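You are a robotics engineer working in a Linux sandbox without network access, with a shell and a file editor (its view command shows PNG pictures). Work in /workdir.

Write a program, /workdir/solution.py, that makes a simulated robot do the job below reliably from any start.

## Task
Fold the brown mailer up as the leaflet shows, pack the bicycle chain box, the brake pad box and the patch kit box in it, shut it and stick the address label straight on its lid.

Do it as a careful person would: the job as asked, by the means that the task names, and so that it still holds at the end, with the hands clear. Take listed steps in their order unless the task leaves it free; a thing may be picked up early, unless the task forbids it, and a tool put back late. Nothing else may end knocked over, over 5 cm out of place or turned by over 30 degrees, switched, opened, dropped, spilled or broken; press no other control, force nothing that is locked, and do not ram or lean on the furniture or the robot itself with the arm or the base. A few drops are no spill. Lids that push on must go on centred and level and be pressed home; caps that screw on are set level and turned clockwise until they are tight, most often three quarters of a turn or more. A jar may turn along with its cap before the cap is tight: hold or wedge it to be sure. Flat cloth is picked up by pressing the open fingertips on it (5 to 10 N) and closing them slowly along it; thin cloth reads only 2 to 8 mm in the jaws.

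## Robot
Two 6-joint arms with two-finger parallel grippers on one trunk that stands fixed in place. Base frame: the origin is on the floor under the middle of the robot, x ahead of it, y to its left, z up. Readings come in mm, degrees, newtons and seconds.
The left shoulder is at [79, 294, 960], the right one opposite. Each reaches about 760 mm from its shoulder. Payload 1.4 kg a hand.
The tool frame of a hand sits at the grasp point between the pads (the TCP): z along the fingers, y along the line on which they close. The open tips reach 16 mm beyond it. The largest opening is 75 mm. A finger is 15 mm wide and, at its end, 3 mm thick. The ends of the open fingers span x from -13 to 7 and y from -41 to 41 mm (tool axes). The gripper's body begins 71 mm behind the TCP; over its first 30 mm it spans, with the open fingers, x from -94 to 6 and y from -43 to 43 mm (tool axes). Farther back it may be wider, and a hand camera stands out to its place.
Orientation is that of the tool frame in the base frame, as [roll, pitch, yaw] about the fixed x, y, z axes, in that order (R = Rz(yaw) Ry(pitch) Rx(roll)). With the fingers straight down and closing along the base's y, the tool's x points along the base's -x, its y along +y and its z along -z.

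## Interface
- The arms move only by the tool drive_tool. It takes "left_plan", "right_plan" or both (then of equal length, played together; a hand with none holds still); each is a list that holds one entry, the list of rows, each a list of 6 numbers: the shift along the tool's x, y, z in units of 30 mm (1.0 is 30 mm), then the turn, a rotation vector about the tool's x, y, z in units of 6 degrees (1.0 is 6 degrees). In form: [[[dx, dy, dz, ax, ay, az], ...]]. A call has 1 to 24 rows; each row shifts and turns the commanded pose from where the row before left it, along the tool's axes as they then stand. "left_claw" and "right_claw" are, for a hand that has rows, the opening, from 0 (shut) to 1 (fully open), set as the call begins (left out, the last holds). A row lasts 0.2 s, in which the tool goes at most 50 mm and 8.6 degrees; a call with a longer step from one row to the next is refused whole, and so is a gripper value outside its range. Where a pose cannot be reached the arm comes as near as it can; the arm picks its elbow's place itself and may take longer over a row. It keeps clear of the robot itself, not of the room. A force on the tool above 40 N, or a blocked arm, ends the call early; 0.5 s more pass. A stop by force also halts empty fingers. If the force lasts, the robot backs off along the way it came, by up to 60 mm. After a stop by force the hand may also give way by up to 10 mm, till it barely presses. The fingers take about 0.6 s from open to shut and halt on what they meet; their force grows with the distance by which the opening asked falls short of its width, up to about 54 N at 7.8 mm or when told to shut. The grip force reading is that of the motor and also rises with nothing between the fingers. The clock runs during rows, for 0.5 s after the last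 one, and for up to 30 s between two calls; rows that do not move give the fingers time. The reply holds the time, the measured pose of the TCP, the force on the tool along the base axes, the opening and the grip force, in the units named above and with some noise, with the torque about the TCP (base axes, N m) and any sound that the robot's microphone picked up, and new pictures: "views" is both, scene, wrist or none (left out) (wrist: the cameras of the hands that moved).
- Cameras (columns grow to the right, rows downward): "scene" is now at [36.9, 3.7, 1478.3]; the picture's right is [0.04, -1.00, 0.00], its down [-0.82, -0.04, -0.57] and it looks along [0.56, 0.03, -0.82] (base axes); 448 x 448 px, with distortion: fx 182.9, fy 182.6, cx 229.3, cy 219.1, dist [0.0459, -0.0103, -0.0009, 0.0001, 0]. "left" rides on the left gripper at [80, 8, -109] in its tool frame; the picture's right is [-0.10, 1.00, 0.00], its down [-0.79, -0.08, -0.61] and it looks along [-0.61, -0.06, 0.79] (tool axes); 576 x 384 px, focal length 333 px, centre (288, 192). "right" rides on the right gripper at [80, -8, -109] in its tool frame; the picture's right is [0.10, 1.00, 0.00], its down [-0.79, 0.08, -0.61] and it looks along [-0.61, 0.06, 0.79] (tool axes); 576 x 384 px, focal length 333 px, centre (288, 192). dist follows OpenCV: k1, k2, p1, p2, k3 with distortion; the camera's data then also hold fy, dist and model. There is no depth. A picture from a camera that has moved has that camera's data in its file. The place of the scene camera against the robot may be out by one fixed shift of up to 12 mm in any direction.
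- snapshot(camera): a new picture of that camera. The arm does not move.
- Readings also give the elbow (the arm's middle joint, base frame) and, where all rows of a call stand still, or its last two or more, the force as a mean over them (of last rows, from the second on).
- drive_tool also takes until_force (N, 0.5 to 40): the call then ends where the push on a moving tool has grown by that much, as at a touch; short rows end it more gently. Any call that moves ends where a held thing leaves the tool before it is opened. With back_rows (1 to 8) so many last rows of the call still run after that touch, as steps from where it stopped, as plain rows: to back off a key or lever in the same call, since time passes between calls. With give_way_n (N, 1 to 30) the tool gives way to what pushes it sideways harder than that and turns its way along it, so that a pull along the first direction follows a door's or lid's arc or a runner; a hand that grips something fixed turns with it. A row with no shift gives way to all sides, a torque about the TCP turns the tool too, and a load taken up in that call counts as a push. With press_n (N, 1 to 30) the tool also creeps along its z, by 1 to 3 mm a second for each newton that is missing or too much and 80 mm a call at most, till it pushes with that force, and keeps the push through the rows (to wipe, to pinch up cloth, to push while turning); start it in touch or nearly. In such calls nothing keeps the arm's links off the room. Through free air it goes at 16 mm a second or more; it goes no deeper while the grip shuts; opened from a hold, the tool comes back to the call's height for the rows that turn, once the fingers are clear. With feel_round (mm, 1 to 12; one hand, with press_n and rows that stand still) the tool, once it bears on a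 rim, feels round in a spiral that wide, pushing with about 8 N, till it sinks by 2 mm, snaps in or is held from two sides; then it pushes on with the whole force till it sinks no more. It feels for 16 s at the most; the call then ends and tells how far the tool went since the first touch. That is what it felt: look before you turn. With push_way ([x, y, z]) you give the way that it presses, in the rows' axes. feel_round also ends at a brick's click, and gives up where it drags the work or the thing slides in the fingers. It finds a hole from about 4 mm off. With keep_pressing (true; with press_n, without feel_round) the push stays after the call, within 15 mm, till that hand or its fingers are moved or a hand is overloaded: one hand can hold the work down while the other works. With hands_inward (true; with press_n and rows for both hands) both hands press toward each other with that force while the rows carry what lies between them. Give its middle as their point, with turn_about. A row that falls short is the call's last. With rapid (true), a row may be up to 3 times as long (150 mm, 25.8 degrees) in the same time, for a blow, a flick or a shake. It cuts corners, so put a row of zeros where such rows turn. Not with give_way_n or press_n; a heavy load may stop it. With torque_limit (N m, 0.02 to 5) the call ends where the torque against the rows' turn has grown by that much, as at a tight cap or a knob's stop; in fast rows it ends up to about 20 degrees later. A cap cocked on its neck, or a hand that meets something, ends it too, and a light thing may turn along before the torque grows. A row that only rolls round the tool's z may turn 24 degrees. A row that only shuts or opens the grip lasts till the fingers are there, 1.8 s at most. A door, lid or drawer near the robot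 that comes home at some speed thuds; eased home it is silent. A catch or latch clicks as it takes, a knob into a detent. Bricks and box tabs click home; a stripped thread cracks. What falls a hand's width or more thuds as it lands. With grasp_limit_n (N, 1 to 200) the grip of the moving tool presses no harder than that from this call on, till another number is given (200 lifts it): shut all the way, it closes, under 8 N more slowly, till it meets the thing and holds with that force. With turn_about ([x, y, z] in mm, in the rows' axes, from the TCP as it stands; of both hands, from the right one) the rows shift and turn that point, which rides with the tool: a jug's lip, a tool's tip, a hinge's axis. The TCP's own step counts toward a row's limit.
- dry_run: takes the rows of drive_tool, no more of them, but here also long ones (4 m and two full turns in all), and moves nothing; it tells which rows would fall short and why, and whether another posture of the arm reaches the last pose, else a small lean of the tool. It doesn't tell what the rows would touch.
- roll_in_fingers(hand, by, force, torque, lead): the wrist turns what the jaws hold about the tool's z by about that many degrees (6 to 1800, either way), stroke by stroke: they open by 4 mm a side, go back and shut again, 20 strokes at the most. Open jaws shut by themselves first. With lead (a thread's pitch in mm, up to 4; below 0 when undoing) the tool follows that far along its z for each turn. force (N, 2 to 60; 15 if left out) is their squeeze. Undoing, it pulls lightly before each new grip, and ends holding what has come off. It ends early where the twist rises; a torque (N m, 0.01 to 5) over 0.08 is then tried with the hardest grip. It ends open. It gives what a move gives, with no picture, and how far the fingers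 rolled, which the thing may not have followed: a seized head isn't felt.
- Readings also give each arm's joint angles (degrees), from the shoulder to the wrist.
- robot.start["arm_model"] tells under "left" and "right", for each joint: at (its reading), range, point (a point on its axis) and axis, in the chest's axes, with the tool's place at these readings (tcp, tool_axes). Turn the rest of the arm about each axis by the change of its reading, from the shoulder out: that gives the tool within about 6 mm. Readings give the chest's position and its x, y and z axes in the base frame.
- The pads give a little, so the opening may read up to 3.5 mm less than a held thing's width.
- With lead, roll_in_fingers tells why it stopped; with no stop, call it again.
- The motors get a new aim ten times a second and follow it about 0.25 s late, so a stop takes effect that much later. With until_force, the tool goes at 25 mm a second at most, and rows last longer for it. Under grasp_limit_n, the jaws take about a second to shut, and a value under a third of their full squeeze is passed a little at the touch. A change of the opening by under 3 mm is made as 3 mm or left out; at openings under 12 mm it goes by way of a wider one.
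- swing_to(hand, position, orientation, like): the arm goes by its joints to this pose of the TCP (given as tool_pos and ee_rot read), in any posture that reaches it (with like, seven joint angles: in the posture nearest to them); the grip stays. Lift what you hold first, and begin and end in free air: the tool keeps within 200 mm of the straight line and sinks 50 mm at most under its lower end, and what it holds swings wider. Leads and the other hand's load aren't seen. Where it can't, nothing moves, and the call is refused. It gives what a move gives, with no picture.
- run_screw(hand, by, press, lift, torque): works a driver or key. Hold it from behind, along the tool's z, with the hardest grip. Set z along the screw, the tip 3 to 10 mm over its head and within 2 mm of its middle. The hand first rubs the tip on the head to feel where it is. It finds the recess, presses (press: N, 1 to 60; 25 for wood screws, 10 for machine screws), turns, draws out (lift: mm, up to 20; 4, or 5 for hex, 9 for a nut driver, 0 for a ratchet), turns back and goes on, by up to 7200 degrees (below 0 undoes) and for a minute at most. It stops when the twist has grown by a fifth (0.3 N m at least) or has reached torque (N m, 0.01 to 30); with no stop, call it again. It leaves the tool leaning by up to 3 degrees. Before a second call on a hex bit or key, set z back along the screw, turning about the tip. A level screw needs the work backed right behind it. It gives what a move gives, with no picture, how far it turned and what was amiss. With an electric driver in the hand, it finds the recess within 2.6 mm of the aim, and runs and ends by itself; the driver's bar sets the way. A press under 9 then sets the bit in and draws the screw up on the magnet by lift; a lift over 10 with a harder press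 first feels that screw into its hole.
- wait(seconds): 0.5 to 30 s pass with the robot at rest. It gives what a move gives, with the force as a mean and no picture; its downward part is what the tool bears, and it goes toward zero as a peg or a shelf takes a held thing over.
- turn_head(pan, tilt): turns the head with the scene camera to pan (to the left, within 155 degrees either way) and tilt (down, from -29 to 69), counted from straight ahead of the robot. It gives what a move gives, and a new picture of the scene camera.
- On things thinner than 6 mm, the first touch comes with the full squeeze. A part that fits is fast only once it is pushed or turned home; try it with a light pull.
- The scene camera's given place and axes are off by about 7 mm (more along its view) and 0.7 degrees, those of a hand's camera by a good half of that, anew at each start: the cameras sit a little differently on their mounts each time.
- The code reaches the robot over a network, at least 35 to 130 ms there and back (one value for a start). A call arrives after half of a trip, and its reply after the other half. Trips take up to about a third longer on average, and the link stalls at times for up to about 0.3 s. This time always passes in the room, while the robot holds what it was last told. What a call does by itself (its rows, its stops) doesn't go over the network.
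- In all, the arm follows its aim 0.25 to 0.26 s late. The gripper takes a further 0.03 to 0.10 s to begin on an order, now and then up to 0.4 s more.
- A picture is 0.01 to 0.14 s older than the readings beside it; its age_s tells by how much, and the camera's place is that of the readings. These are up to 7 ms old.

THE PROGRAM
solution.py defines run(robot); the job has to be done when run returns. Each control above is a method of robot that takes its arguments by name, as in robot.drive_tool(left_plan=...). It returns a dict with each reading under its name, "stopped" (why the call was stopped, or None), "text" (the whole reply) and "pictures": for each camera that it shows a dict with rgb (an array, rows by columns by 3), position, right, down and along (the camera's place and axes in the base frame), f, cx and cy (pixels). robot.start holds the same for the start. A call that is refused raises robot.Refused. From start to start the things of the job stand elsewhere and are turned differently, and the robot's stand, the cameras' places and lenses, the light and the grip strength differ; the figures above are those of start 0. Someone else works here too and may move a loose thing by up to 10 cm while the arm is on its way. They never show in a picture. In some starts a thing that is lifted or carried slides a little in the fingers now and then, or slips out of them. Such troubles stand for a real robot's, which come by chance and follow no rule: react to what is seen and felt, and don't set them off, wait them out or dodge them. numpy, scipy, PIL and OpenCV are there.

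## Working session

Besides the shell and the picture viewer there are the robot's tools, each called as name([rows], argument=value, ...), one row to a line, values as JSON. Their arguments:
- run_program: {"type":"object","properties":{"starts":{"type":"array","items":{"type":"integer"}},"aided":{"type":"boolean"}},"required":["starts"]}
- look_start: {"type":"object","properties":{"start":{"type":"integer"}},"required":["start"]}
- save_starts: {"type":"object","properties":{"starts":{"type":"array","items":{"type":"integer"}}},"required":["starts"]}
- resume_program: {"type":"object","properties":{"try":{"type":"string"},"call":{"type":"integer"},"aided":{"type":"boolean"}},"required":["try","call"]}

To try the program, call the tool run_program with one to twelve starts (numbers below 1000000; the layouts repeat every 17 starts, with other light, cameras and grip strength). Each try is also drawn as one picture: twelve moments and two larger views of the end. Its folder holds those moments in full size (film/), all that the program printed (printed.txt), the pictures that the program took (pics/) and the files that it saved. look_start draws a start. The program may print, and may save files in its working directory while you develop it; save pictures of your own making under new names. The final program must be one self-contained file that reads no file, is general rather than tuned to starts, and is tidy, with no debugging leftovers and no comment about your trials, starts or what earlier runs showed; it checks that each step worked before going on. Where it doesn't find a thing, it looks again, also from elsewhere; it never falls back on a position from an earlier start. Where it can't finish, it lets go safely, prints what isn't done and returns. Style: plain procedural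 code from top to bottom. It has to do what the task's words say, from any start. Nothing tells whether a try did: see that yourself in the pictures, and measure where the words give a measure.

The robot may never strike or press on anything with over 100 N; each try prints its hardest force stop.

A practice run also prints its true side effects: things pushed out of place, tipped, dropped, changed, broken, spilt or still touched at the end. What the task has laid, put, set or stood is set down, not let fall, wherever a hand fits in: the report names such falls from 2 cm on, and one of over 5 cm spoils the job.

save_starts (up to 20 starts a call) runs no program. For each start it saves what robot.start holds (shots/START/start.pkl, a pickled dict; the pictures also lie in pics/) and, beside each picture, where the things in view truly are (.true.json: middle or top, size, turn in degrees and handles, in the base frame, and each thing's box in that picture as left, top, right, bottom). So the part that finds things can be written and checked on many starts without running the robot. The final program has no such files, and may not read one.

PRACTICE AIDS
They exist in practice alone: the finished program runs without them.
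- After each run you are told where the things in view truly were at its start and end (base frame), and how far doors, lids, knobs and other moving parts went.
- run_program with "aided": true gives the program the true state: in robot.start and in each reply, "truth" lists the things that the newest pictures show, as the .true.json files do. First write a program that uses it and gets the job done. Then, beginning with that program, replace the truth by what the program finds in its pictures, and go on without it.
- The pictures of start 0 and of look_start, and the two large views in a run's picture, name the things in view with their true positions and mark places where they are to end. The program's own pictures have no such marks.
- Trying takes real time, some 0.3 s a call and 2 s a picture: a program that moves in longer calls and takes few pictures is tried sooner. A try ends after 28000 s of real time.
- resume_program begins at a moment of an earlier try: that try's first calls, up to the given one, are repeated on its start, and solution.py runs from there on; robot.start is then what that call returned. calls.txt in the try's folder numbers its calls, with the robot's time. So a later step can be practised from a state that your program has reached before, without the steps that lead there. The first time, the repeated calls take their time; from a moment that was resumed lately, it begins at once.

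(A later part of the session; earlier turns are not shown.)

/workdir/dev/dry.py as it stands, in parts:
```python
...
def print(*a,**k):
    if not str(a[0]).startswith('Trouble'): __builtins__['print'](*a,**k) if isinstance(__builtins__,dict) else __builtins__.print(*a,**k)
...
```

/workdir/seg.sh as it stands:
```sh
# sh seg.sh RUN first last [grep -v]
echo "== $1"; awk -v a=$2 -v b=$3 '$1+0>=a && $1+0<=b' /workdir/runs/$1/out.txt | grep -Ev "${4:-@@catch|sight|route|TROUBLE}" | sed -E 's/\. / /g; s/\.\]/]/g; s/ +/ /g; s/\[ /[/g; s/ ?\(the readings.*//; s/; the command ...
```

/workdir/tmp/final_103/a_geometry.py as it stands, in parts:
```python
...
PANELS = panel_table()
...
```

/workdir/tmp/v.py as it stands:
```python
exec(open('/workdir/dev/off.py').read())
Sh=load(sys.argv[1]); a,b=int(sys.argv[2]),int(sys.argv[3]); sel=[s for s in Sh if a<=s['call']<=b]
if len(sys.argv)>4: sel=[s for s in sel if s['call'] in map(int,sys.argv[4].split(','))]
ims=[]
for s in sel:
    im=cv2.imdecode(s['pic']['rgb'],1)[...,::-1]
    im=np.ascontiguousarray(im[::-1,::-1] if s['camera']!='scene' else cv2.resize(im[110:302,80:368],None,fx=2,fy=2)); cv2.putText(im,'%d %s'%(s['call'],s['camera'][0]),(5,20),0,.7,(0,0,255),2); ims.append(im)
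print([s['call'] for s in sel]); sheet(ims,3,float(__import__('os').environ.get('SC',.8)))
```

```bash
cd /workdir && sed -n 1,108p final/a_geometry.py | cut -c1-260
```

```text
"""Folds the brown mailer, packs the three boxes in it, shuts it and sticks the address label on its lid.

Lengths are in mm, angles in degrees and forces in N. A pose is a pair (position, rotation matrix) in the base frame.
The mailer's frame has its origin on the table under the middle of its floor, x to the right, y to the lid and z up.
Points given for one hand use that frame mirrored, so that x always runs out toward that hand's side.
"""
import math
import re
from contextlib import suppress
import cv2
import numpy as np
from scipy.ndimage import map_coordinates
from scipy.optimize import least_squares
from scipy.sparse.csgraph import shortest_path
from scipy.spatial.distance import cdist
from scipy.spatial.transform import Rotation
#: Geometry
X, Y, Z = np.eye(3)
DOWN = np.diag([-1., 1, -1])
TABLE = 750.
CARD = 3.
HANDS = ('left', 'right')
SIDE = {'left': 1, 'right': -1}
OTHER = {'left': 'right', 'right': 'left'}
def cos(a): return math.cos(math.radians(a))
def sin(a): return math.sin(math.radians(a))
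def atan(y, x): return math.degrees(math.atan2(y, x))
def norm(v): return float(np.linalg.norm(v))
def unit(v): return np.asarray(v, float)/(norm(v)+1e-12)
def wrap(a, period=360): return (a+period/2) % period-period/2
def cross(a, b): return np.array([a[1]*b[2]-a[2]*b[1], a[2]*b[0]-a[0]*b[2], a[0]*b[1]-a[1]*b[0]])
def rot_x(a): return np.array([[1, 0, 0], [0, cos(a), -sin(a)], [0, sin(a), cos(a)]])
def rot_y(a): return np.array([[cos(a), 0, sin(a)], [0, 1, 0], [-sin(a), 0, cos(a)]])
def rot_z(a): return np.array([[cos(a), -sin(a), 0], [sin(a), cos(a), 0], [0, 0, 1]])
def turn(v):
    """The rotation matrix of a rotation vector in degrees."""
    return cv2.Rodrigues(np.radians(np.asarray(v, float)))[0]
def turn_of(R): return Rotation.from_matrix(R).as_rotvec(degrees=True)
def between(a, b, share): return a[0]+(b[0]-a[0])*share, a[1]@turn(turn_of(a[1].T@b[1])*share)
def moved(pose, shift): return pose[0]+shift, pose[1]
def backed(pose, distance):
    """The pose drawn back along its fingers."""
    return pose[0]-distance*pose[1][:, 2], pose[1]
#: The arms
JOINT_POINTS = np.array([[60, 300, 919], [80, 300, 960], [80, 300, 1224], [20, 300, 1469], [20, 300, 1543], [20, 300, 1543.]])
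JOINT_LOW = np.array([-148, -88, 2, -88, 2, -118.])
JOINT_HIGH = np.array([173, 118, 175, 88, 178, 118.])
JOINT_STIFFNESS = np.array([80, 80, 80, 10.5, 10.5, 10.5])
JOINT_STICTION = np.array([.2, .3, .2, .3, .3, .3])
TIP = np.array([0, 0, 16.])
def chain(hand, q):
    """The tool's pose, and a point on and the direction of each joint axis, for the joint angles q."""
    s = SIDE[hand]; R = np.eye(3); shift = np.zeros(3); points = []; axes = []
    for point, axis, angle in zip(JOINT_POINTS*[1, s, 1], (-s*Z, Y, Y, Y, -s*X, Y), q):
        points.append(R@point+shift); axes.append(R@axis); step = turn(axes[-1]*angle)
        R = step@R; shift = step@(shift-points[-1])+points[-1]
    return (R@[64, 133.7*s, 1543]+shift, R@rot_x(90*s)), np.array(points), np.array(axes)
def forward(hand, q): return chain(hand, q)[0]
def solve(hand, pose):
    """The joint angles that reach a pose with the elbow up, or come nearest to it, and how many mm the arm could still stretch."""
    p, R = pose; s = SIDE[hand]; wrist = p-166.3*R[:, 2]-44*R[:, 0]-[60, 300*s, 960]
    heading = atan(wrist[1], wrist[0]); fingers = rot_z(-heading)@R[:, 2]
    side = math.degrees(math.acos(np.clip(-s*fingers[1], -1, 1))); pitch = (atan(fingers[0], fingers[2])+72) % 360-72
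    out = norm(wrist[:2])-20-74*sin(pitch); up = wrist[2]-74*cos(pitch); upper = 264; fore = math.hypot(60, 245)
    bend = math.degrees(math.acos(np.clip((out**2+up**2-upper**2-fore**2)/(2*upper*fore), -1, cos(6))))
    shoulder = atan(out, up)-atan(fore*sin(bend), upper+fore*cos(bend)); elbow = bend+atan(60, 245)
    rest = (rot_z(heading)@rot_y(pitch)@rot_x(s*(90-side))).T@R
    return np.array([-s*heading, shoulder, elbow, pitch-shoulder-elbow, side, -s*atan(rest[1, 0], rest[0, 0])]), upper+fore-math.hypot(out, up)
def inverse(hand, pose): return solve(hand, pose)[0]
def finger_points():
    points = []
    for z in (16, 8, 0, -10, -20, -31, -42, -62):
        heel = np.interp(-z, [-16, 0, 20, 33, 42], [-6, -19, -47, -70, -95]); thick = np.interp(-z, [-16, 42, 62], [3, 22, 25])
        points += [(x, y, z) for x in np.linspace(heel, 7, max(2, int((7-heel)/14))) for y in (0, thick)]
    return np.array(points)
FINGER = finger_points()
PALM = np.array([(x, y, z) for x in np.linspace(-95, 8, 6) for y in np.linspace(-43, 43, 5) for z in (-62, -90)])
def arm_parts(hand, pose, width):
    """The arm as a list of convex parts from the fingers to the upper arm, each as points and a radius round them."""
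    p, R = pose; along = np.linspace(0, 1, 8)[:, None]
    parts = [(FINGER*[1, s, 1]+[0, s*width/2, 0], 0) for s in (-1, 1)]
    parts += [(PALM, 0), ([-44, 0, -100]-90*along*Z, 29), (np.array([[20, 0, -112], [53, 0, -112], [86, 8*SIDE[hand], -118]]), 17)]
    parts = [(p+points@R.T, radius) for points, radius in parts]
    _, joints, axes = chain(hand, inverse(hand, pose)); motor = axes[4]*np.sign(axes[4]@cross(joints[4]-joints[3], axes[3]))
    parts.append((joints[4]+motor*(45+33*along[::7]), 36))
    return parts+[(joints[i]+(joints[j]-joints[i])*along*share, radius) for i, j, share, radius in ((3, 4, 1, 38), (2, 3, 1, 38), (2, 1, .55, 45))]
#: The mailer's panels: parent, a point on the crease, the crease's axis and the outline on the flat blank
def mirrored(outline): return [(-x, y) for x, y in outline[::-1]]
def symmetric(half): return half+mirrored(half)
def panel_table():
    panels = {'floor': (None, None, None, symmetric([(88.4, -49.2), (88.4, 49.2)])), 'front': ('floor', (0, -49.2), -X, symmetric([(0.1, -93.8), (5, -95.2), (8.7, -99), (10, -104), (85, -104), (85, -49.2)])), 'back': ('floor', (0, 49.2), X, symmetric([(85, 49.
    for hand in HANDS:
        for name, parent, outline in (('front ear', 'front', [(85, -102), (104.4, -101.2), (130, -86), (130, -56.2), (127.5, -52.7), (85, -52.7)]), ('back ear', 'back', [(85, 52.7), (127.5, 52.7), (130, 56.2), (130, 86), (104.4, 101.2), (85, 102)]), ('wing', '
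            panels[hand+' '+name] = (parent, (-SIDE[hand]*outline[0][0], 0), SIDE[hand]*Y, mirrored(outline) if hand == 'left' else outline)
    return panels
PANELS = panel_table()
NAMES = list(PANELS)
OUTLINES = [np.array([(x, y, 0.) for x, y in panel[3]]) for panel in PANELS.values()]
def panel_poses(place, angles):
    """Rotations and shifts that take each panel from the flat blank to the room.

    place is (x, y, yaw). angles holds each panel's fold; that of the floor is its tilt about the back crease."""
    level = rot_z(place[2]); tilted = level@rot_x(-angles['floor'])
    poses = {'floor': (tilted, np.array([place[0], place[1], TABLE+CARD/2])+(level-tilted)@(49.2*Y))}
    for name in NAMES[1:]:
        parent, point, axis, _ = PANELS[name]; R, t = poses[parent]; fold = turn(axis*(angles[name]+angles['floor']*(name == 'back'))); crease = np.array([*point, 0.])
        poses[name] = (R@fold, R@(crease-fold@crease)+t)
    return np.array([R for R, t in poses.values()]), np.array([t for R, t in poses.values()])
```

```bash
cd /workdir && python3 tmp/v.py 103_start409 686 830 729,731,778,780,824,826,691 2>&1 | tail -1; python3 tmp/v.py 103_start409 686 830 | tail -1
```

```text
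[691, 729, 778, 824]
[689, 691, 719, 729, 732, 735, 743, 745, 768, 778, 781, 784, 792, 794, 812, 824, 827, 830]
```

```bash
cd /workdir && SC=0.9 python3 tmp/v.py 103_start409 686 830 691,719,729,732,824,827; python3 -c "
exec(open('/workdir/dev/off.py').read())
for n in ('back','lid','tuck','right wing','right outer','right top','right inner'): print(n, PANELS[n])"; sed -n 1,192p final/c_motion.py | cut -c1-250 | grep -n "def \|^[A-Z]" | cut -c1-200
```

```text
[691, 719, 729, 732, 824, 827]
back ('floor', (0, 49.2), array([1., 0., 0.]), [(85, 49.2), (85, 104), (-85, 104), (-85, 49.2)])
lid ('back', (0, 104), array([1., 0., 0.]), [(80, 104), (77, 107), (77, 199), (-77, 199), (-77, 107), (-80, 104)])
tuck ('lid', (0, 199), array([1., 0., 0.]), [(72.8, 199), (72.8, 226), (70.3, 236), (63.3, 244.3), (50, 248.2), (-50, 248.2), (-63.3, 244.3), (-70.3, 236), (-72.8, 226), (-72.8, 199)])
right wing ('lid', (77, 0), array([-0., -1., -0.]), [(77, 107), (80.3, 107), (90.9, 110.1), (102.2, 117.5), (113.8, 132.1), (123.3, 147.6), (123.3, 176.5), (77, 192)])
right outer ('floor', (88.4, 0), array([-0., -1., -0.]), [(88.4, -50.7), (143.6, -50.7), (143.6, 50.7), (88.4, 50.7)])
right top ('right outer', (143.6, 0), array([-0., -1., -0.]), [(143.6, -46.7), (150.3, -46.5), (150.3, 46.5), (143.6, 46.7)])
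right inner ('right top', (150.3, 0), array([-0., -1., -0.]), [(150.3, -46.5), (203.8, -44), (203.8, 44), (150.3, 46.5)])
2:S = {}
3:BOXES = {'bicycle chain box': (2, (95, 45, 20)), 'brake pad box': (0, (70, 42, 18)), 'patch kit box': (1, (75, 38, 20))}
4:LABEL_SIZE = (85, 60, 0)
5:LABEL_HEIGHT = 825.5
6:PARK = {hand: (np.array([230, 300.*SIDE[hand], 960]), rot_z(-30*SIDE[hand])@DOWN) for hand in HANDS}
7:def require(condition, trouble):
9:def reach(hand, pose):
13:def read_pose(hand): return np.array(S['read'][hand+'_tool_pos'], float), Rotation.from_euler('xyz', S['read'][hand+'_ee_rot'], degrees=True).as_matrix()
14:def width_of(hand): return S['read'][hand+'_width']
15:def truly(hand, pose, error=None):
19:def reading_for(hand, pose):
23:def pose_of(hand): return truly(hand, read_pose(hand))
24:def aim_of(hand): return truly(hand, S['command'][hand])
25:def tip_of(hand, tip=TIP):
28:def with_tip(point, R, tip=TIP): return point-R@tip, R
30:def note(reply): S['read'] = reply; S['clicks'] += 'click' in reply['text']
31:def drive(commands, claw=None, **options):
45:def carry_on(commands, holding):
54:def rows_through(hand, poses, step, twist):
60:def go(hand, *poses, step=25., twist=7., rest=0, claw=None, **options):
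64:def grip(hand, claw, rows=2, **options): drive({hand: [S['command'][hand]]*rows}, claw, **options)
65:def pause(seconds): note(S['robot'].wait(seconds=seconds))
66:def settle(hand, pose):
73:def sag(hand): return aim_of(hand)[0]-pose_of(hand)[0]
74:def pushing(hand, pose, force, tip=TIP, torque=0*Z):
79:def lag(hand): return inverse(hand, S['command'][hand])-inverse(hand, read_pose(hand))
80:def track(hand, *poses, limit=16., **options):
86:def arrive(hand, pose, within=1.2, tries=5, **options):
91:def ease(hand, *poses, **options):
95:def relax(hand):
98:def withdraw(hand, distance): go(hand, backed(aim_of(hand), distance))
100:def block(place, size, base=TABLE, offset=0.):
103:BODY = [block((0, 0, 0), (160, 160, 1500), 0), block((0, 0, 0), (334, 872, 856), 0), block((60, 290, 0), (128, 76, 986), 0), block((60, -290, 0), (128, 76, 986), 0)]
104:def mailer_blocks():
106:def room_blocks():
110:def dispenser_blocks():
113:def fixed_blocks(): return room_blocks()+dispenser_blocks()
114:def box_blocks(but=None): return [block(place, BOXES[name][1]) for name, place in S['things'].items() if name in BOXES and name != but]
115:def surroundings(but=None): return fixed_blocks()+box_blocks(but)+(mailer_blocks() if S['place'] is not None else [])
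116:def beads(hand, pose, width):
120:def other_arm(hand): return beads(OTHER[hand], pose_of(OTHER[hand]), width_of(OTHER[hand]))
121:def distance_to(blocks, points, radii=0):
124:def gap_between(a, b):
128:def joint_path(hand, a, b, step, twist):
133:def route(hand, goal, width):
136:    def cost(a, b):
154:def travel(hand, goal, claw=None):
163:def set_command(hand, pose):
168:def park(*hands):
174:def axes_for(hand, place=None): return rot_z((S['place'] if place is None else place)[2])*[-SIDE[hand], 1, 1]
175:def way(hand, v): return axes_for(hand)@np.asarray(v, float)
176:def spot(hand, point): return np.array([*S['place'][:2], TABLE])+way(hand, point)
177:def put(hand, point, R, tip=TIP): return with_tip(spot(hand, point), R, tip)
178:def got(hand, tip=TIP): return (tip_of(hand, tip)-spot(hand, 0*Z))@axes_for(hand)
179:def facing(hand, fingers, camera):
183:def leaning(hand, yaw, out=0., near=0.):
187:def finger(hand, R, width, side):
190:def nose(hand, R, ahead):
```

View /workdir/tmp/a.png

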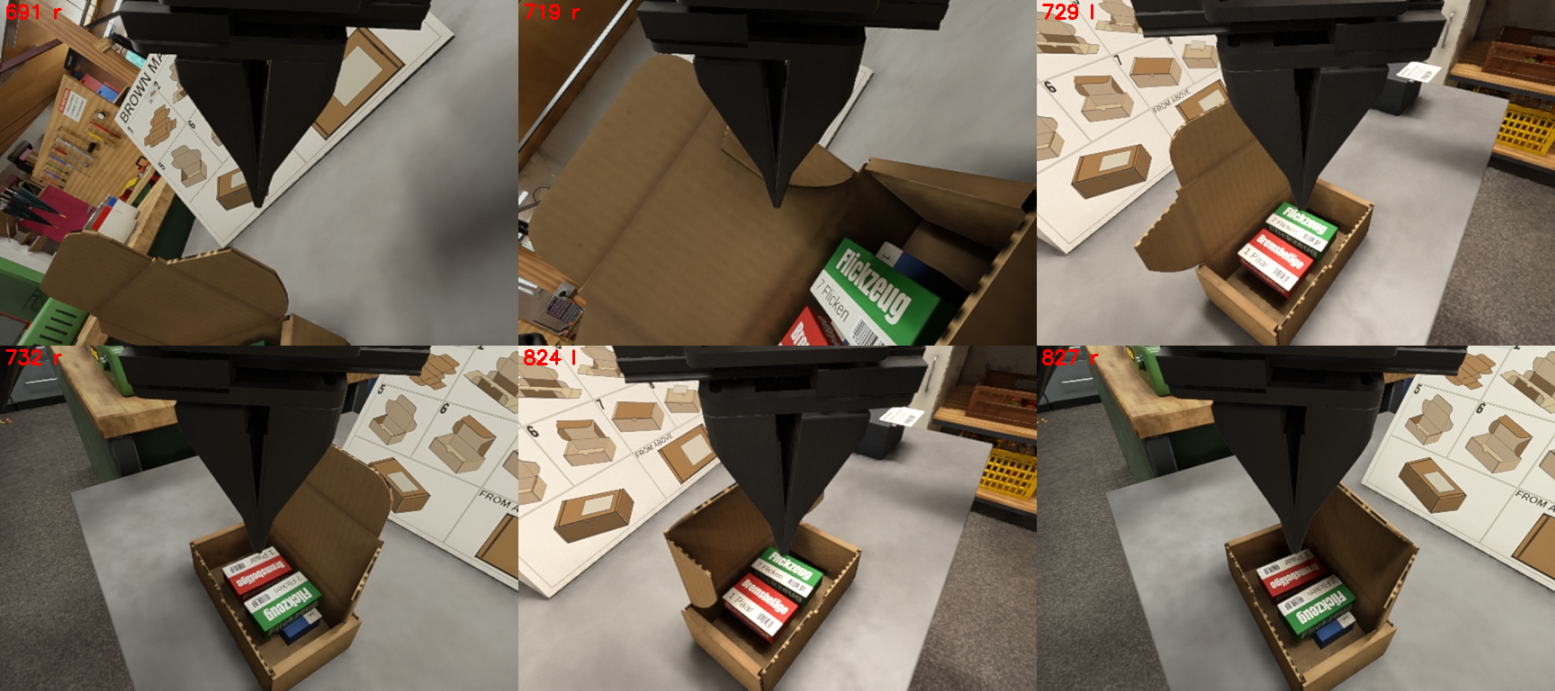

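```bash
cd /workdir && sed -n 28,99p final/c_motion.py | cut -c1-280; for n in 402 405 408 410 411 413 414 415 416; do e=$(grep -m1 '@wing r' runs/103_start$n/out.txt | awk '{print $1}'); echo -n "$n: "; python3 dev/tr.py 103_start$n $((e-24)) $((e-5)) | sed -E 's/.* R \[ *([-0-9]+) +([-0-9]+) +([-0-9]+)\] aim \[ *([-0-9]+) +([-0-9]+).*/\1,\2(\5)/' | tr '\n' ' '; echo; done
```

```text
def with_tip(point, R, tip=TIP): return point-R@tip, R
#: Moving
def note(reply): S['read'] = reply; S['clicks'] += 'click' in reply['text']
def drive(commands, claw=None, **options):
    """Sends the hands through lists of commanded poses, one for each row."""
    count = max(len(poses) for poses in commands.values()); commands = {hand: (poses+poses[-1:]*count)[:count] for hand, poses in commands.items()}
    for first in range(0, count, 24):
        call = dict(options)
        for hand, poses in commands.items():
            poses = [S['command'][hand]]+poses[first:first+24]
            call[hand+'_plan'] = [[np.r_[R.T@(b-a)/30, turn_of(R.T@T)/6].tolist() for (a, R), (b, T) in zip(poses, poses[1:])]]
            if claw is not None and first == 0: call[hand+'_claw'] = float(np.clip(claw/75, 0, 1))
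        holding = {hand: read_pose(hand) for hand in S['held']}; note(S['robot'].drive_tool(**call))
        if S['read']['stopped']: return carry_on({hand: poses[first:] for hand, poses in commands.items()}, holding)
        short = {hand: float(mm) for hand, mm in re.findall(r'(left|right) hand out of reach.*?short by ([\d.]+) mm', S['read']['text'])}; S['astray'].update(short)
        S['command'].update({hand: poses[first:first+24][-1] for hand, poses in commands.items()})
        require(max(short.values(), default=0) < 8, 'an arm fell short of its pose')
def carry_on(commands, holding):
    """A stop takes both commands back to where the hands are. Where card has only slid from open jaws, the holder presses again and the move is finished."""
    stopped = S['read']['stopped']; wanted = S['command']; S['command'] = {hand: read_pose(hand) for hand in HANDS}
    require('held thing' in stopped and not S['carried'], 'the arm was stopped: '+stopped)
    for hand, pose in holding.items():
        q = inverse(hand, pose); bend = inverse(hand, wanted[hand])-q
        go(hand, *[truly(hand, forward(hand, q+share*bend+(1-share)*JOINT_STICTION*np.tanh(bend/.2))) for share in (0, .15, .5, 1)], step=8)
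    row = re.search(r'row (\d+)', stopped); row = int(row[1])-1 if row else -1
    drive({hand: rows_through(hand, [truly(hand, pose) for pose in poses[row:]], 10, 5) for hand, poses in commands.items()})
def rows_through(hand, poses, step, twist):
    rows = []; last = aim_of(hand)
    for pose in poses:
        count = math.ceil(max(norm(pose[0]-last[0])/step, norm(turn_of(last[1].T@pose[1]))/twist, 1e-6))
        rows += [reading_for(hand, between(last, pose, (i+1)/count)) for i in range(count)]; last = pose
    return rows
def go(hand, *poses, step=25., twist=7., rest=0, claw=None, **options):
    """Moves in straight lines through the poses; claw is the opening in mm."""
    rows = rows_through(hand, poses, step, twist)
    drive({hand: rows+rows[-1:]*rest}, claw, **options)
def grip(hand, claw, rows=2, **options): drive({hand: [S['command'][hand]]*rows}, claw, **options)
def pause(seconds): note(S['robot'].wait(seconds=seconds))
def settle(hand, pose):
    """Corrects the command until the soft arm rests at the pose."""
    for _ in range(3):
        p, R = pose_of(hand); aim = aim_of(hand)
        if norm(pose[0]-p) < .8: return
        require(norm(aim[0]-p) < 40, 'something is in the way of the '+hand+' arm')
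        go(hand, (aim[0]+pose[0]-p, pose[1]@R.T@aim[1]))
def sag(hand): return aim_of(hand)[0]-pose_of(hand)[0]
def pushing(hand, pose, force, tip=TIP, torque=0*Z):
    """The aim that makes the tip, resting at this pose, push with this force and twist with this torque (N m)."""
    q = inverse(hand, pose); _, points, axes = chain(hand, q)
    bend = np.degrees((axes*(np.cross((pose[0]+pose[1]@tip-points)/1000, force)+torque)).sum(1)/JOINT_STIFFNESS)
    return forward(hand, q+bend+JOINT_STICTION*np.tanh(bend/.2))
def lag(hand): return inverse(hand, S['command'][hand])-inverse(hand, read_pose(hand))
def track(hand, *poses, limit=16., **options):
    """Follows the poses one by one, leading each by the lag that the load causes, up to about limit newtons."""
    most = np.array([4, 6, 5, 16, 14, 8])
    for pose in poses:
        share = min(1, limit/(norm(S['read'][hand+'_wrist_force'])+1e-9))
        go(hand, forward(hand, inverse(hand, pose)+np.clip(lag(hand)*share, -most, most)), **options)
def arrive(hand, pose, within=1.2, tries=5, **options):
    """Pushes on until the tip has reached the pose."""
    for _ in range(tries):
        if norm(tip_of(hand)-pose[0]-pose[1]@TIP) < within: return
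        track(hand, pose, rest=1, **options)
def ease(hand, *poses, **options):
    """Goes through the poses while the lead fades."""
    lead = lag(hand)
    go(hand, *[forward(hand, inverse(hand, pose)+lead*(1-(i+1)/len(poses))) for i, pose in enumerate(poses)], **options)
def relax(hand):
    """Takes the command back to where the hand is, so that it does not jump when it lets go."""
    go(hand, pose_of(hand), step=10, rest=1)
def withdraw(hand, distance): go(hand, backed(aim_of(hand), distance))
#: Keeping clear of things. A block is a rotation, a middle and half its size
402: 107,75(76) 106,74(75) 106,75(75) 113,59(59) 113,59(58) 114,51(49) 114,46(38) 114,43(33) 109,38(22) 108,34(17) 102,28(9) 95,10(3) 91,18(15) 91,22(20) 89,24(17) 84,17(13) 72,12(13) 73,17(19) 66,17(21) 54,19(25) 
405: 107,77(75) 106,73(71) 107,73(72) 113,58(57) 114,51(48) 115,45(37) 115,43(33) 107,39(23) 108,35(17) 104,29(9) 94,8(2) 91,18(17) 92,23(21) 89,26(17) 84,17(11) 73,11(12) 73,16(19) 67,20(22) 54,18(24) 44,28(33) 
408: 106,70(73) 105,73(75) 106,75(75) 107,72(73) 113,57(57) 114,50(47) 114,44(36) 114,41(30) 108,35(20) 107,34(16) 103,23(7) 92,10(4) 92,16(15) 93,21(20) 88,23(17) 84,16(11) 74,10(12) 73,14(18) 66,17(21) 53,18(24) 
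410: 115,58(57) 116,53(48) 114,51(43) 113,44(33) 113,43(29) 107,37(19) 107,35(15) 103,26(6) 93,6(1) 92,14(17) 93,26(25) 88,23(18) 83,17(14) 73,14(14) 74,18(18) 66,15(18) 65,16(21) 51,21(26) 54,23(27) 48,26(31) 
411: 106,75(74) 107,75(73) 113,58(57) 114,57(57) 115,53(50) 114,51(46) 114,45(35) 113,42(31) 110,38(22) 107,34(16) 104,29(9) 93,10(3) 91,18(15) 92,21(19) 88,24(17) 83,17(12) 72,12(13) 73,16(19) 68,19(22) 54,19(24) 
413: 107,73(72) 113,59(58) 114,53(48) 114,45(35) 114,42(30) 106,39(20) 107,36(14) 106,20(5) 100,21(12) 98,26(17) 96,26(14) 94,22(9) 82,8(6) 83,16(18) 77,19(19) 65,15(19) 51,20(25) 54,22(26) 49,26(32) 48,27(34) 
414: 105,76(76) 106,76(74) 112,59(57) 115,51(49) 115,47(39) 114,45(34) 113,43(30) 106,39(21) 107,35(16) 103,25(8) 94,11(6) 91,19(18) 92,24(22) 88,26(19) 84,17(13) 73,13(14) 74,17(20) 66,19(22) 54,19(26) 54,23(29) 
415: 114,66(74) 107,77(83) 107,75(79) 106,74(79) 113,59(63) 114,53(53) 114,45(41) 113,43(37) 108,37(27) 108,35(23) 102,25(15) 92,10(12) 92,17(23) 93,22(28) 89,27(26) 84,19(18) 72,9(16) 73,15(25) 66,18(28) 53,19(30) 
416: 106,74(72) 113,58(56) 114,58(57) 115,51(48) 114,45(37) 113,43(31) 108,38(21) 108,34(15) 102,27(8) 93,8(3) 92,16(17) 91,25(22) 89,21(16) 83,16(14) 73,13(15) 74,15(20) 67,19(23) 52,19(25) 53,21(27) 48,26(34) 
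```

```bash
cd /workdir && for n in 402 408; do a=$(grep -m1 'STEP taking the label' runs/103_start$n/out.txt | awk '{print $1}'); W=170 sh seg.sh 103_start$n $((a-1)) 2000 '@@|route' ; done; cat dev/hooks.py | cut -c1-260
```

```text
== 103_start402
838 look 0.97 at [412 67 -99] err [-2.1 6.7 0.4] l+5 llw+9 lwt-6 liw+6 rlw+10 | fw=89 bw=91 l=92 tf=88 lfe=89 lbe=89 llw=93 low=90 lwt=94 liw=85 rfe=89 rbe=89 rlw=95 row=
838 STEP taking the label 
840 look at label [598.4 -172.9 124.1] 0.97 err [-1.6 4.1 1.1]
840 pitch 28 15.5 
843 @ready r [244 181 76] [-0 2 -2] w36 B[0 0 0] t0
847 @pinched r [220 209 76] [-1 2 -1] w0 B[0 0 0] t0
855 @taken r [245 180 137] [-1 1 0] w0 B[0 0 0] t0
856 STEP laying the label on 
863 sight left 0.82 67 at [411 66 -98] err [-3 6 0.6] l+4 lwt-6 rlw+10
864 label 0.93 [4.5 2.7 -1.7] 31.9 
869 sight left 0.77 72 at [411 65 -98] err [-3.5 5.3 0.6] lwt-6 rlw+10
870 label 0.89 [0.9 -1.5 1.6] 30.0 
875 sight left 0.80 75 at [410 65 -98] err [-3.7 4.8 0.7] lwt-6 rlw+10
876 label 0.92 [0.4 -0.8 -2.1] 33.3 
881 sight left 0.73 88 at [410 65 -98] err [-4.2 4.7 1.1] lwt-6 rlw+10
882 label 0.89 [-0.6 2.3 1.3] 30.5 
887 sight left 0.75 86 at [410 65 -98] err [-4.4 4.6 1.2] l-4 lwt-6 rlw+10
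888 label 0.91 [0.8 -0.9 -1.5] 32.7 
890 @laid r [23 -14 66] [0 -0 -1] w0 B[2 2 -1] t0
892 sight left 0.87 62 at [411 64 -98] err [-3.3 3.8 1.3] l-6 llw+9 lwt-6 rlw+10
900 @slipped r [22 -44 72] [-0 -0 0] w8 B[1 3 -1] t0
903 STEP smoothing the label 
906 sight left 0.79 118 at [410 64 -98] err [-3.9 3.9 1.1] l-9 llw+9 lwt-6 liw+6
907 label 0.97 [4 -6.2 -2.5] 0.00 
909 sight left 0.79 110 at [410 66 -98] err [-3.6 5.9 1.1] l-7 llw+9 lwt-6 liw+6
935 sight left 0.78 118 at [410 66 -98] err [-3.9 5.6 1 ] l-9 llw+9 lwt-6 liw+6
936 label 0.98 [4.4 -6.9 -2.3] 0.00 
937 STEP shutting the lid 
939 sight right 0.78 111 at [410 68 -98] err [-4.1 7.5 0.5] l-6 llw+9 lwt-6 liw+6 rlw+10
946 @shut r [8 -51 68] [-3 2 0] w50 B[2 -1 0] t0
948 @shut r [8 -50 60] [-0 -1 -1] w50 B[2 -1 0] t0
950 @home r [13 -53 53] [-2 1 -8] w50 B[2 -1 0] t0
959 look 0.96 at [412 67 -99] err [-1.8 6.6 0.4] l+6 llw+8 lwt-6 liw+6 rlw+12 | fw=89 bw=91 l=92 tf=88 lfe=89 lbe=89 llw=93 low=90 lwt=94 liw=85 rfe=89 rbe=89 rlw=95 row=
== 103_start408
901 look 0.97 at [401 76 -94] err [1.3 2.3 -0.2] l+5 llw+10 lwt-5 liw+6 rlw+11 | fw=89 bw=91 l=92 tf=88 lfe~89 lbe~90 llw=93 low=90 lwt=94 liw=86 rfe~90 rbe~89 rlw=94 row
901 STEP taking the label 
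903 look at label [522.1 -274 74.3] 0.87 err [-2.9 -5 0.3]
903 pitch 28 28.9 
908 @ready r [330 95 75] [-0 0 -0] w36 B[0 0 0] t0
914 @pinched r [338 130 77] [1 -0 1] w0 B[0 0 0] t0
925 @taken r [329 94 138] [-0 -2 2] w0 B[0 0 0] t0
926 STEP laying the label on 
933 sight left 0.82 71 at [401 76 -94] err [1 2 -0.2] l+4 llw+10 lwt-5 rlw+11
934 label 0.92 [3.5 3.5 -1.6] 33.7 
939 sight left 0.78 81 at [400 76 -94] err [0.5 2 0.1] llw+10 lwt-5 rlw+11
940 label 0.93 [-1.5 2.5 -0 ] 33.5 
942 @laid r [20 -16 67] [0 0 -1] w0 B[1 0 0] t0
944 sight left 0.89 61 at [401 76 -94] err [0.8 1.9 0.3] llw+10 rlw+11
952 @slipped r [21 -46 68] [-3 -1 -1] w8 B[0 0 0] t0
955 STEP smoothing the label 
958 sight left 0.84 131 at [400 75 -94] err [0.4 1.3 0.5] l-8 llw+10 lwt-5 liw+6 rlw+11
959 label 1.00 [1.6 0.9 -1.3] 0.00 
961 sight left 0.82 105 at [401 77 -94] err [1.1 2.5 0.5] l-7 llw+10 lwt-5 liw+6 rlw+11
987 sight left 0.84 129 at [401 76 -94] err [0.7 1.8 0.4] l-9 llw+10 lwt-5 liw+6 rlw+11
988 label 0.99 [1.4 0.7 -1.1] 0.00 
989 STEP shutting the lid 
991 sight right 0.68 97 at [401 78 -94] err [0.5 3.8 -0.4] l-6 llw+10 lwt-5 liw+6 rlw+11
997 @shut r [9 -48 69] [0 1 -0] w50 B[1 -1 0] t0
999 @shut r [9 -52 59] [1 -0 -0] w50 B[1 -1 0] t0
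1001 @home r [12 -53 54] [-1 1 -10] w50 B[1 -1 0] t0
1010 look 0.97 at [401 76 -94] err [1.1 2.2 -0.3] l+5 llw+10 lwt-5 liw+6 rlw+10 | fw=89 bw=91 l=92 tf=88 lfe=89 lbe~90 llw=93 low=90 lwt=94 liw=86 rfe~89 rbe~89 rlw=94 ro
import pickle, traceback, time, sys
np.set_printoptions(precision=1, suppress=True, linewidth=250)
D = dict(out=None, known={}, truth={}, calls=0, states={}, shots=[], base=0)
KEY = {'front': 'fw', 'back': 'bw', 'lid': 'l', 'tuck': 'tf'}
for _h in HANDS: KEY.update({_h+' '+n: _h[0]+k for n, k in (('front ear', 'fe'), ('back ear', 'be'), ('wing', 'lw'), ('outer', 'ow'), ('top', 'wt'), ('inner', 'iw'))})
def fmt(v):
    if isinstance(v, (float, np.floating)): return '%.2f' % v if abs(v) < 1 else '%.1f' % v
    if isinstance(v, list): return '['+' '.join(map(fmt, v))+']'
    return ' '.join(str(v).split())
def true_place(name='brown mailer'):
    t = D['truth'].get(name); return None if t is None else np.array([*t['centre'][:2], t['yaw']])
def true_angles(): return ' '.join('%s%s%d' % (k, '=' if k in D['fresh'] else '~', round(D['known'][k])) for k in KEY.values() if abs(D['known'].get(k, 0)) > 3)
def LOG(tag, *a):
    extra = ''
    if tag == 'route' and a[2] > 5 or tag in ('mount', 'things'): return
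    if tag == 'errors': a = (a[0], a[1][:6], a[2][:6])
    if tag == 'route': a = (a[0], [int(i) for i in a[1]], a[2])
    if tag in ('look', 'sight', 'found') and D['known']:
        off = {k: S['angles'][n]-D['known'][k] for n, k in KEY.items() if k in D['fresh']}; e = S['place']-true_place(); e[2] = wrap(e[2])
        extra = 'at %s err %s %s' % (S['place'].round(), e, ' '.join('%s%+d' % (k, v) for k, v in off.items() if abs(v) > 4))+(' | '+true_angles() if tag == 'look' else '')
        if S['angles']['floor'] > 1: extra += ' tilt %.0f' % S['angles']['floor']
    elif tag == 'look' : extra = 'at %s ' % S['place'].round()+' '.join('%s=%d' % (k, S['angles'][n]) for n, k in KEY.items() if abs(S['angles'][n]) > 3)
    if tag == 'look at' and D['known'] and a[1] is not None:
        t = true_place('address label' if a[0] == 'label' else a[0])
        if t is not None: e = a[1]-t; e[2] = wrap(e[2], 180); extra = 'err %s' % e
    if tag.startswith('@'):
        hand = a[0]; a = (hand[0], got(hand, *[x for x in a[1:2] if isinstance(x, np.ndarray)]).round(), (-np.array(S['read'][hand+'_wrist_force'])@axes_for(hand)).round(), 'w%.0f' % width_of(hand))+tuple(x for x in a[1:] if not isinstance(x, np.ndarray))
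        if D['known'] and not tag.startswith('@@'):
            old = dict(D['known']); S['robot'].snapshot(camera=hand); t = D['truth']['brown mailer']
            extra = ' '.join('%s=%d' % (k, round(v)) for k, v in D['known'].items() if abs(v-old.get(k, 0)) > 1.5)+' B%s t%d' % ((true_place()-S['place']+D.get('gauge', 0)).round().astype(int), t['tilt'])
    if tag == 'look' and D['known']: D['gauge'] = S['place']-true_place()
    print(D['base']+D['calls'], tag, *map(fmt, a), extra, file=D['out'], flush=True)
    if D.get('strict'):
        if tag == 'TROUBLE' or tag == 'STEP' and a[0] == D.get('step') and a[0][:4] not in ('movi', 'pack'): raise KeyError('strict')
        if tag == 'STEP': D['step'] = a[0]
class Recorder:
    def __init__(s, robot): s.r = robot; s.start = robot.start; s.Refused = robot.Refused
    def __getattr__(s, n):
        def g(**k):
            D['states'][D['base']+D['calls']] = keep = pickle.dumps({k: v for k, v in S.items() if k != 'robot'})
            r = getattr(s.r, n)(**k); D['calls'] += 1; T = r.get('truth')
            if n == 'dry_run': return r
            if n == 'snapshot':
                if T:
                    now = {''.join(w[0] for w in t['name'].split()[2:]): t['now'] for t in T if 'now' in t and t['name'].startswith('brown')}
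                    D['fresh'] = set(now) | D.get('fresh', set()); D['known'].update(now); D['truth'].update({t['name']: t for t in T})
                pic = dict(r['pictures'][k['camera']]); pic['rgb'] = cv2.imencode('.webp', pic['rgb'], [cv2.IMWRITE_WEBP_QUALITY, 101])[1]
                D['shots'].append(dict(call=D['base']+D['calls'], camera=k['camera'], pic=pic, known=dict(D['known']), truth=T, by=[f.name for f in traceback.extract_stack()[-5:-1]]))
            else:
                if not {'travel', 'park'} & {f.name for f in traceback.extract_stack()}: D['fresh'] = set()
                for l in r['text'].split('\n'):
                    if any(w in l for w in ('short', 'click', 'thud', 'topped', 'sound')): print(D['base']+D['calls'], '!!', l[-90:], file=D['out'], flush=True)
            return r
        return g
def again(robot, run, call):
    S.update(pickle.loads(pickle.load(open('/workdir/runs/%s/states.pkl' % run, 'rb'))[call])); S['robot'] = robot; D['base'] = call; S.setdefault('casts', {k: [] for k in PARTS})
    if 'time' in robot.start: S['read'] = robot.start
job = globals().get('run')
def run(robot):
    D['out'] = open('out.txt', 'w'); t0 = time.time(); c0 = time.process_time()
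    try: globals().get('main', job)(Recorder(robot))
    except Exception: print('CRASH', [(f.name, f.lineno) for f in traceback.extract_tb(sys.exc_info()[2])[-5:]], repr(sys.exc_info()[1])[:200], file=D['out'])
    finally:
        D['states'][D['base']+D['calls']] = pickle.dumps({k: v for k, v in S.items() if k != 'robot'})
        print('END calls', D['calls'], 'sim', S['read']['time'], 'real %d cpu %d' % (time.time()-t0, time.process_time()-c0), file=D['out'], flush=True)
        pickle.dump(D['states'], open('states.pkl', 'wb')); pickle.dump(D['shots'], open('shots.pkl', 'wb'))
def resume(robot, points):
    best = None
    for run, call in points:
        st = pickle.loads(pickle.load(open('/workdir/runs/%s/states.pkl' % run, 'rb'))[call]); d = norm(np.array(st['read']['right_tool_pos'])-robot.start['right_tool_pos'])+norm(np.array(st['read']['left_tool_pos'])-robot.start['left_tool_pos'])+abs(st['read'
        if best is None or d < best[0]: best = (d, run, call)
    again(robot, *best[1:]); print('RESUMED', best, file=D['out'], flush=True)
def once(name, first):
    real = globals()[name]
    def patched(*a): globals()[name] = real; return first(*a)
    globals()[name] = patched
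def TAB(tag, hand, cams=None):
    fresh = set()
    for c in cams or (hand,):
        D['fresh'] = set(); S['robot'].snapshot(camera=c); fresh |= D['fresh']
    k = D['known']; h = hand[0]; ow, wt, iw = [k.get(h+n, 0) for n in ('ow', 'wt', 'iw')]
    x = 88.4+55.2*cos(ow)+6.7*cos(ow+wt)+56.05*cos(ow+wt+iw); z = 55.2*sin(ow)+6.7*sin(ow+wt)+56.05*sin(ow+wt+iw)
    print(D['base']+D['calls'], tag, got(hand).round(), (-np.array(S['read'][hand+'_wrist_force'])@axes_for(hand)).round(), 'w%.1f g%.0f' % (width_of(hand), S['read'][hand+'_gripper_force']), '%.1f %.1f %.1f tab %.2f %.2f' % (ow, wt, iw, x, z), ' '.join('%s=%.
```

```bash
cd /workdir && a=$(grep -m1 'STEP folding the right side' runs/103_start418/out.txt | awk '{print $1}'); W=150 sh seg.sh 103_start418 $((a-1)) 670 '@@catch|route|sight|@@pulled|@@gain' | sed -E 's/ t0$//' | awk '/@@lever/{printf "%s/%s ", $(NF-1), $NF; l=1; next} {if(l) print ""; l=0; print}'
```

```text
== 103_start418
307 look 0.94 at [417 67 -93] err [-3.6 -3 -0.5] row-4 rwt+6 | fw=82 bw=72 lfe=77 lbe=80 rfe=77 rbe=84
307 STEP folding the right side wall 
322 @caught r [188 -22 38] [-10 2 -4] w50 riw=22 rwt=19 B[2 0 0]
332 @under r [193 8 5] [-1 0 -1] w40 B[3 0 0]
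335 @in r [146 5 6] [-1 0 -1] w40 riw=15 rwt=13 row=11 B[3 0 0]
339 @creased r [144 2 7] [-3 2 -10] w18 rwt=85 row=0 B[3 0 0]
349 look 0.95 at [416 67 -93] err [-5.3 -3 -0.6] | fw=82 bw=71 lfe=77 lbe=80 rfe=77 rbe=84 rwt~85 riw~14
366 @up r [73 -1 67] [-2 0 2] w62 fw=80 rfe=89 row=90 rbe=90 B[0 1 0]
370 @rolled r [69 5 52] [-4 2 0] w41 riw=30 rwt=72 rfe=94 rbe=100 B[0 1 0]
379 @@ears l [89 4 52] [-2 1 -17] w72 4.8 72.1 
385 @drawn l [86 -3 48] [-2 -2 -19] w45 riw=24 rbe=90 lbe=86 B[1 0 0]
390 @rolled r [77 3 19] [-1 -0 -2] w24 riw=82 rwt=79 B[1 0 0]
392 @closed r [84 5 22] [-1 -1 1] w15 riw=101 rwt=72 rfe=89 low=2 B[1 0 0] t1
6/2.5 11/4.7 13.5/6.8 16/16.5 18/27.1 20/30.5 22/35.0 
403 !! 13 (right hand): the held thing left the tool
405 @unlevered r [87 -1 19] [3 0 -0] w16 riw=107 rwt=66 bw=82 lbe=80 B[-8 -1 2]
6/1.1 11/9.3 13.5/15.3 16/14.1 18/21.9 20/27.1 22/31.3 
413 !! 13 (right hand): the held thing left the tool
415 @unlevered r [86 -2 17] [1 -1 0] w16 rwt=69 B[-7 0 1] t1
6/1.2 11/4.2 13.5/9.9 16/17.2 18/28.0 20/29.2 22/33.3 
423 !! 14 (right hand): the held thing left the tool
425 @unlevered r [87 -1 18] [1 -1 1] w16 B[-5 -2 2] t1
428 @leaving r [87 -2 18] [0 -0 0] w75 riw=66 lfe=73 rwt=46 rfe=81 row=59 rbe=84 B[-5 -3 2]
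436 look 0.96 at [407 67 -93] err [-4.8 -3.7 -0.7] rfe+4 rwt+18 riw-20 | fw=81 bw=80 lfe=73 lbe=80 rfe=79 rbe=84 row=52 rwt=46 riw=65
436 STEP folding the right side wall 
448 @up r [73 -2 65] [-1 -0 2] w62 rfe=89 row=90 rbe=89 B[1 1 0]
452 @rolled r [71 3 47] [-1 2 0] w40 riw=67 rwt=49 B[1 1 0]
459 @@ears l [90 4 51] [-2 -4 -14] w66 -0.26 67.0 
463 @drawn l [88 1 48] [-2 1 -17] w46 lfe=77 rbe=89 lbe=86 B[1 -2 0]
468 @rolled r [77 5 19] [-2 0 -2] w24 riw=99 rwt=63 row=90 B[2 -2 0]
470 @closed r [83 4 22] [2 0 2] w14 riw=108 rwt=66 B[1 -1 -1]
6/2.1 11/6.3 13.5/11.3 16/18.3 18/24.0 20/29.4 22/33.5 
481 !! 14 (right hand): the held thing left the tool
483 @unlevered r [88 -2 18] [0 0 -0] w16 rwt=68 fw=89 bw=82 B[-8 -3 2]
6/1.5 11/3.3 13.5/12.5 16/17.9 18/27.6 20/30.3 22/35.5 
491 !! 13 (right hand): the held thing left the tool
493 @unlevered r [88 -1 18] [1 -1 1] w14 B[-8 -3 3]
6/1.0 11/8.0 13.5/7.6 16/18.0 18/24.3 20/29.4 22/34.5 
501 !! 13 (right hand): the held thing left the tool
503 @unlevered r [88 -3 18] [0 0 1] w15 B[-9 -4 3] t1
506 @leaving r [89 -3 17] [0 0 0] w75 riw=66 rwt=46 rfe=85 row=58 rbe=84 B[-8 -6 3]
514 look 0.93 at [395 70 -93] err [-3.6 -3.4 -0.5] rbe+8 | fw=88 bw=80 lfe=77 lbe=80 rfe=84 rbe=84 row=51 rwt=46 riw=66
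514 STEP folding the right side wall 
526 @up r [73 -0 66] [-1 1 1] w62 rfe=89 row=89 rbe=89 B[2 1 0]
530 @rolled r [70 3 47] [-3 1 -0] w40 riw=68 rwt=49 B[2 1 0]
539 @@ears l [90 1 50] [-2 -0 -17] w62 3.0 62.0 
543 @drawn l [82 -1 47] [-1 -1 -18] w45 lfe=100 lbe=98 B[2 -3 0]
548 @rolled r [77 6 20] [-1 -1 -2] w25 riw=99 lfe=102 rwt=61 row=90 rbe=90 lbe=100 B[3 -2 0]
550 @closed r [84 5 23] [1 -1 1] w15 riw=107 lfe=104 rwt=66 B[2 -2 0]
6/1.6 11/4.5 13.5/12.7 16/44.1 
559 @unlevered r [88 -0 18] [-1 0 1] w16 lfe=77 rwt=69 fw=90 bw=82 B[-3 -4 1]
6/1.4 11/4.3 13.5/10.5 16/17.7 18/24.3 20/28.6 22/33.5 
567 !! 13 (right hand): the held thing left the tool
569 @unlevered r [88 -2 18] [0 -0 1] w16 B[-5 -4 2] t1
6/1.6 11/3.7 13.5/11.0 16/18.0 18/23.8 20/29.2 22/32.2 
577 !! 14 (right hand): the held thing left the tool
579 @unlevered r [89 -0 18] [1 -1 0] w15 riw=108 rwt=71 B[-6 -3 2]
582 @leaving r [89 -0 18] [-0 0 1] w75 B[-6 -3 2]
590 look 0.93 at [388 73 -90] err [-3.4 -2.9 -0.2] lwt+5 rfe-5 rbe-7 rwt-8 riw-8 | fw=90 bw=81 lfe=77 lbe=80 rfe=90 rbe=89 row=90 rwt=71 riw=108
590 STEP folding the right side wall 
609 @@ears l [91 -0 51] [-1 -2 -18] w62 3.2 62.0 
613 @drawn l [90 -8 50] [-3 -1 -20] w46 B[3 0 0]
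615 @closed r [84 4 23] [0 0 1] w16 B[3 0 0]
6/0.10 11/3.2 13.5/7.4 16/11.2 18/17.1 20/19.2 22/23.1 
626 !! 13 (right hand): the held thing left the tool
628 @unlevered r [88 -2 17] [0 -0 0] w16 riw=106 rwt=68 B[1 -4 2]
6/0.50 11/3.8 13.5/9.5 16/17.1 18/20.9 20/23.2 22/27.0 
636 !! 14 (right hand): the held thing left the tool
638 @unlevered r [89 -1 18] [1 -1 2] w15 riw=109 rwt=70 B[-1 -3 2]
6/0.10 11/4.2 13.5/11.2 16/15.6 18/20.4 20/23.9 22/25.3 
646 !! 14 (right hand): the held thing left the tool
648 @unlevered r [89 -1 18] [1 1 0] w15 B[-1 -3 2]
651 @leaving r [90 -1 18] [0 -0 0] w75 B[-1 -3 2]
659 look 0.93 at [384 69 -88] err [-3 -3.4 -0.1] lwt+5 rfe-6 rbe-7 riw-11 | fw=88 bw=81 lfe=77 lbe=80 rfe=89 rbe=89 row=90 rwt=70 riw=108
666 !! heard: click
668 @seated r [84 -8 55] [0 -1 -19] w0 riw=94 rwt=85 bw=88 B[2 -1 0]
```

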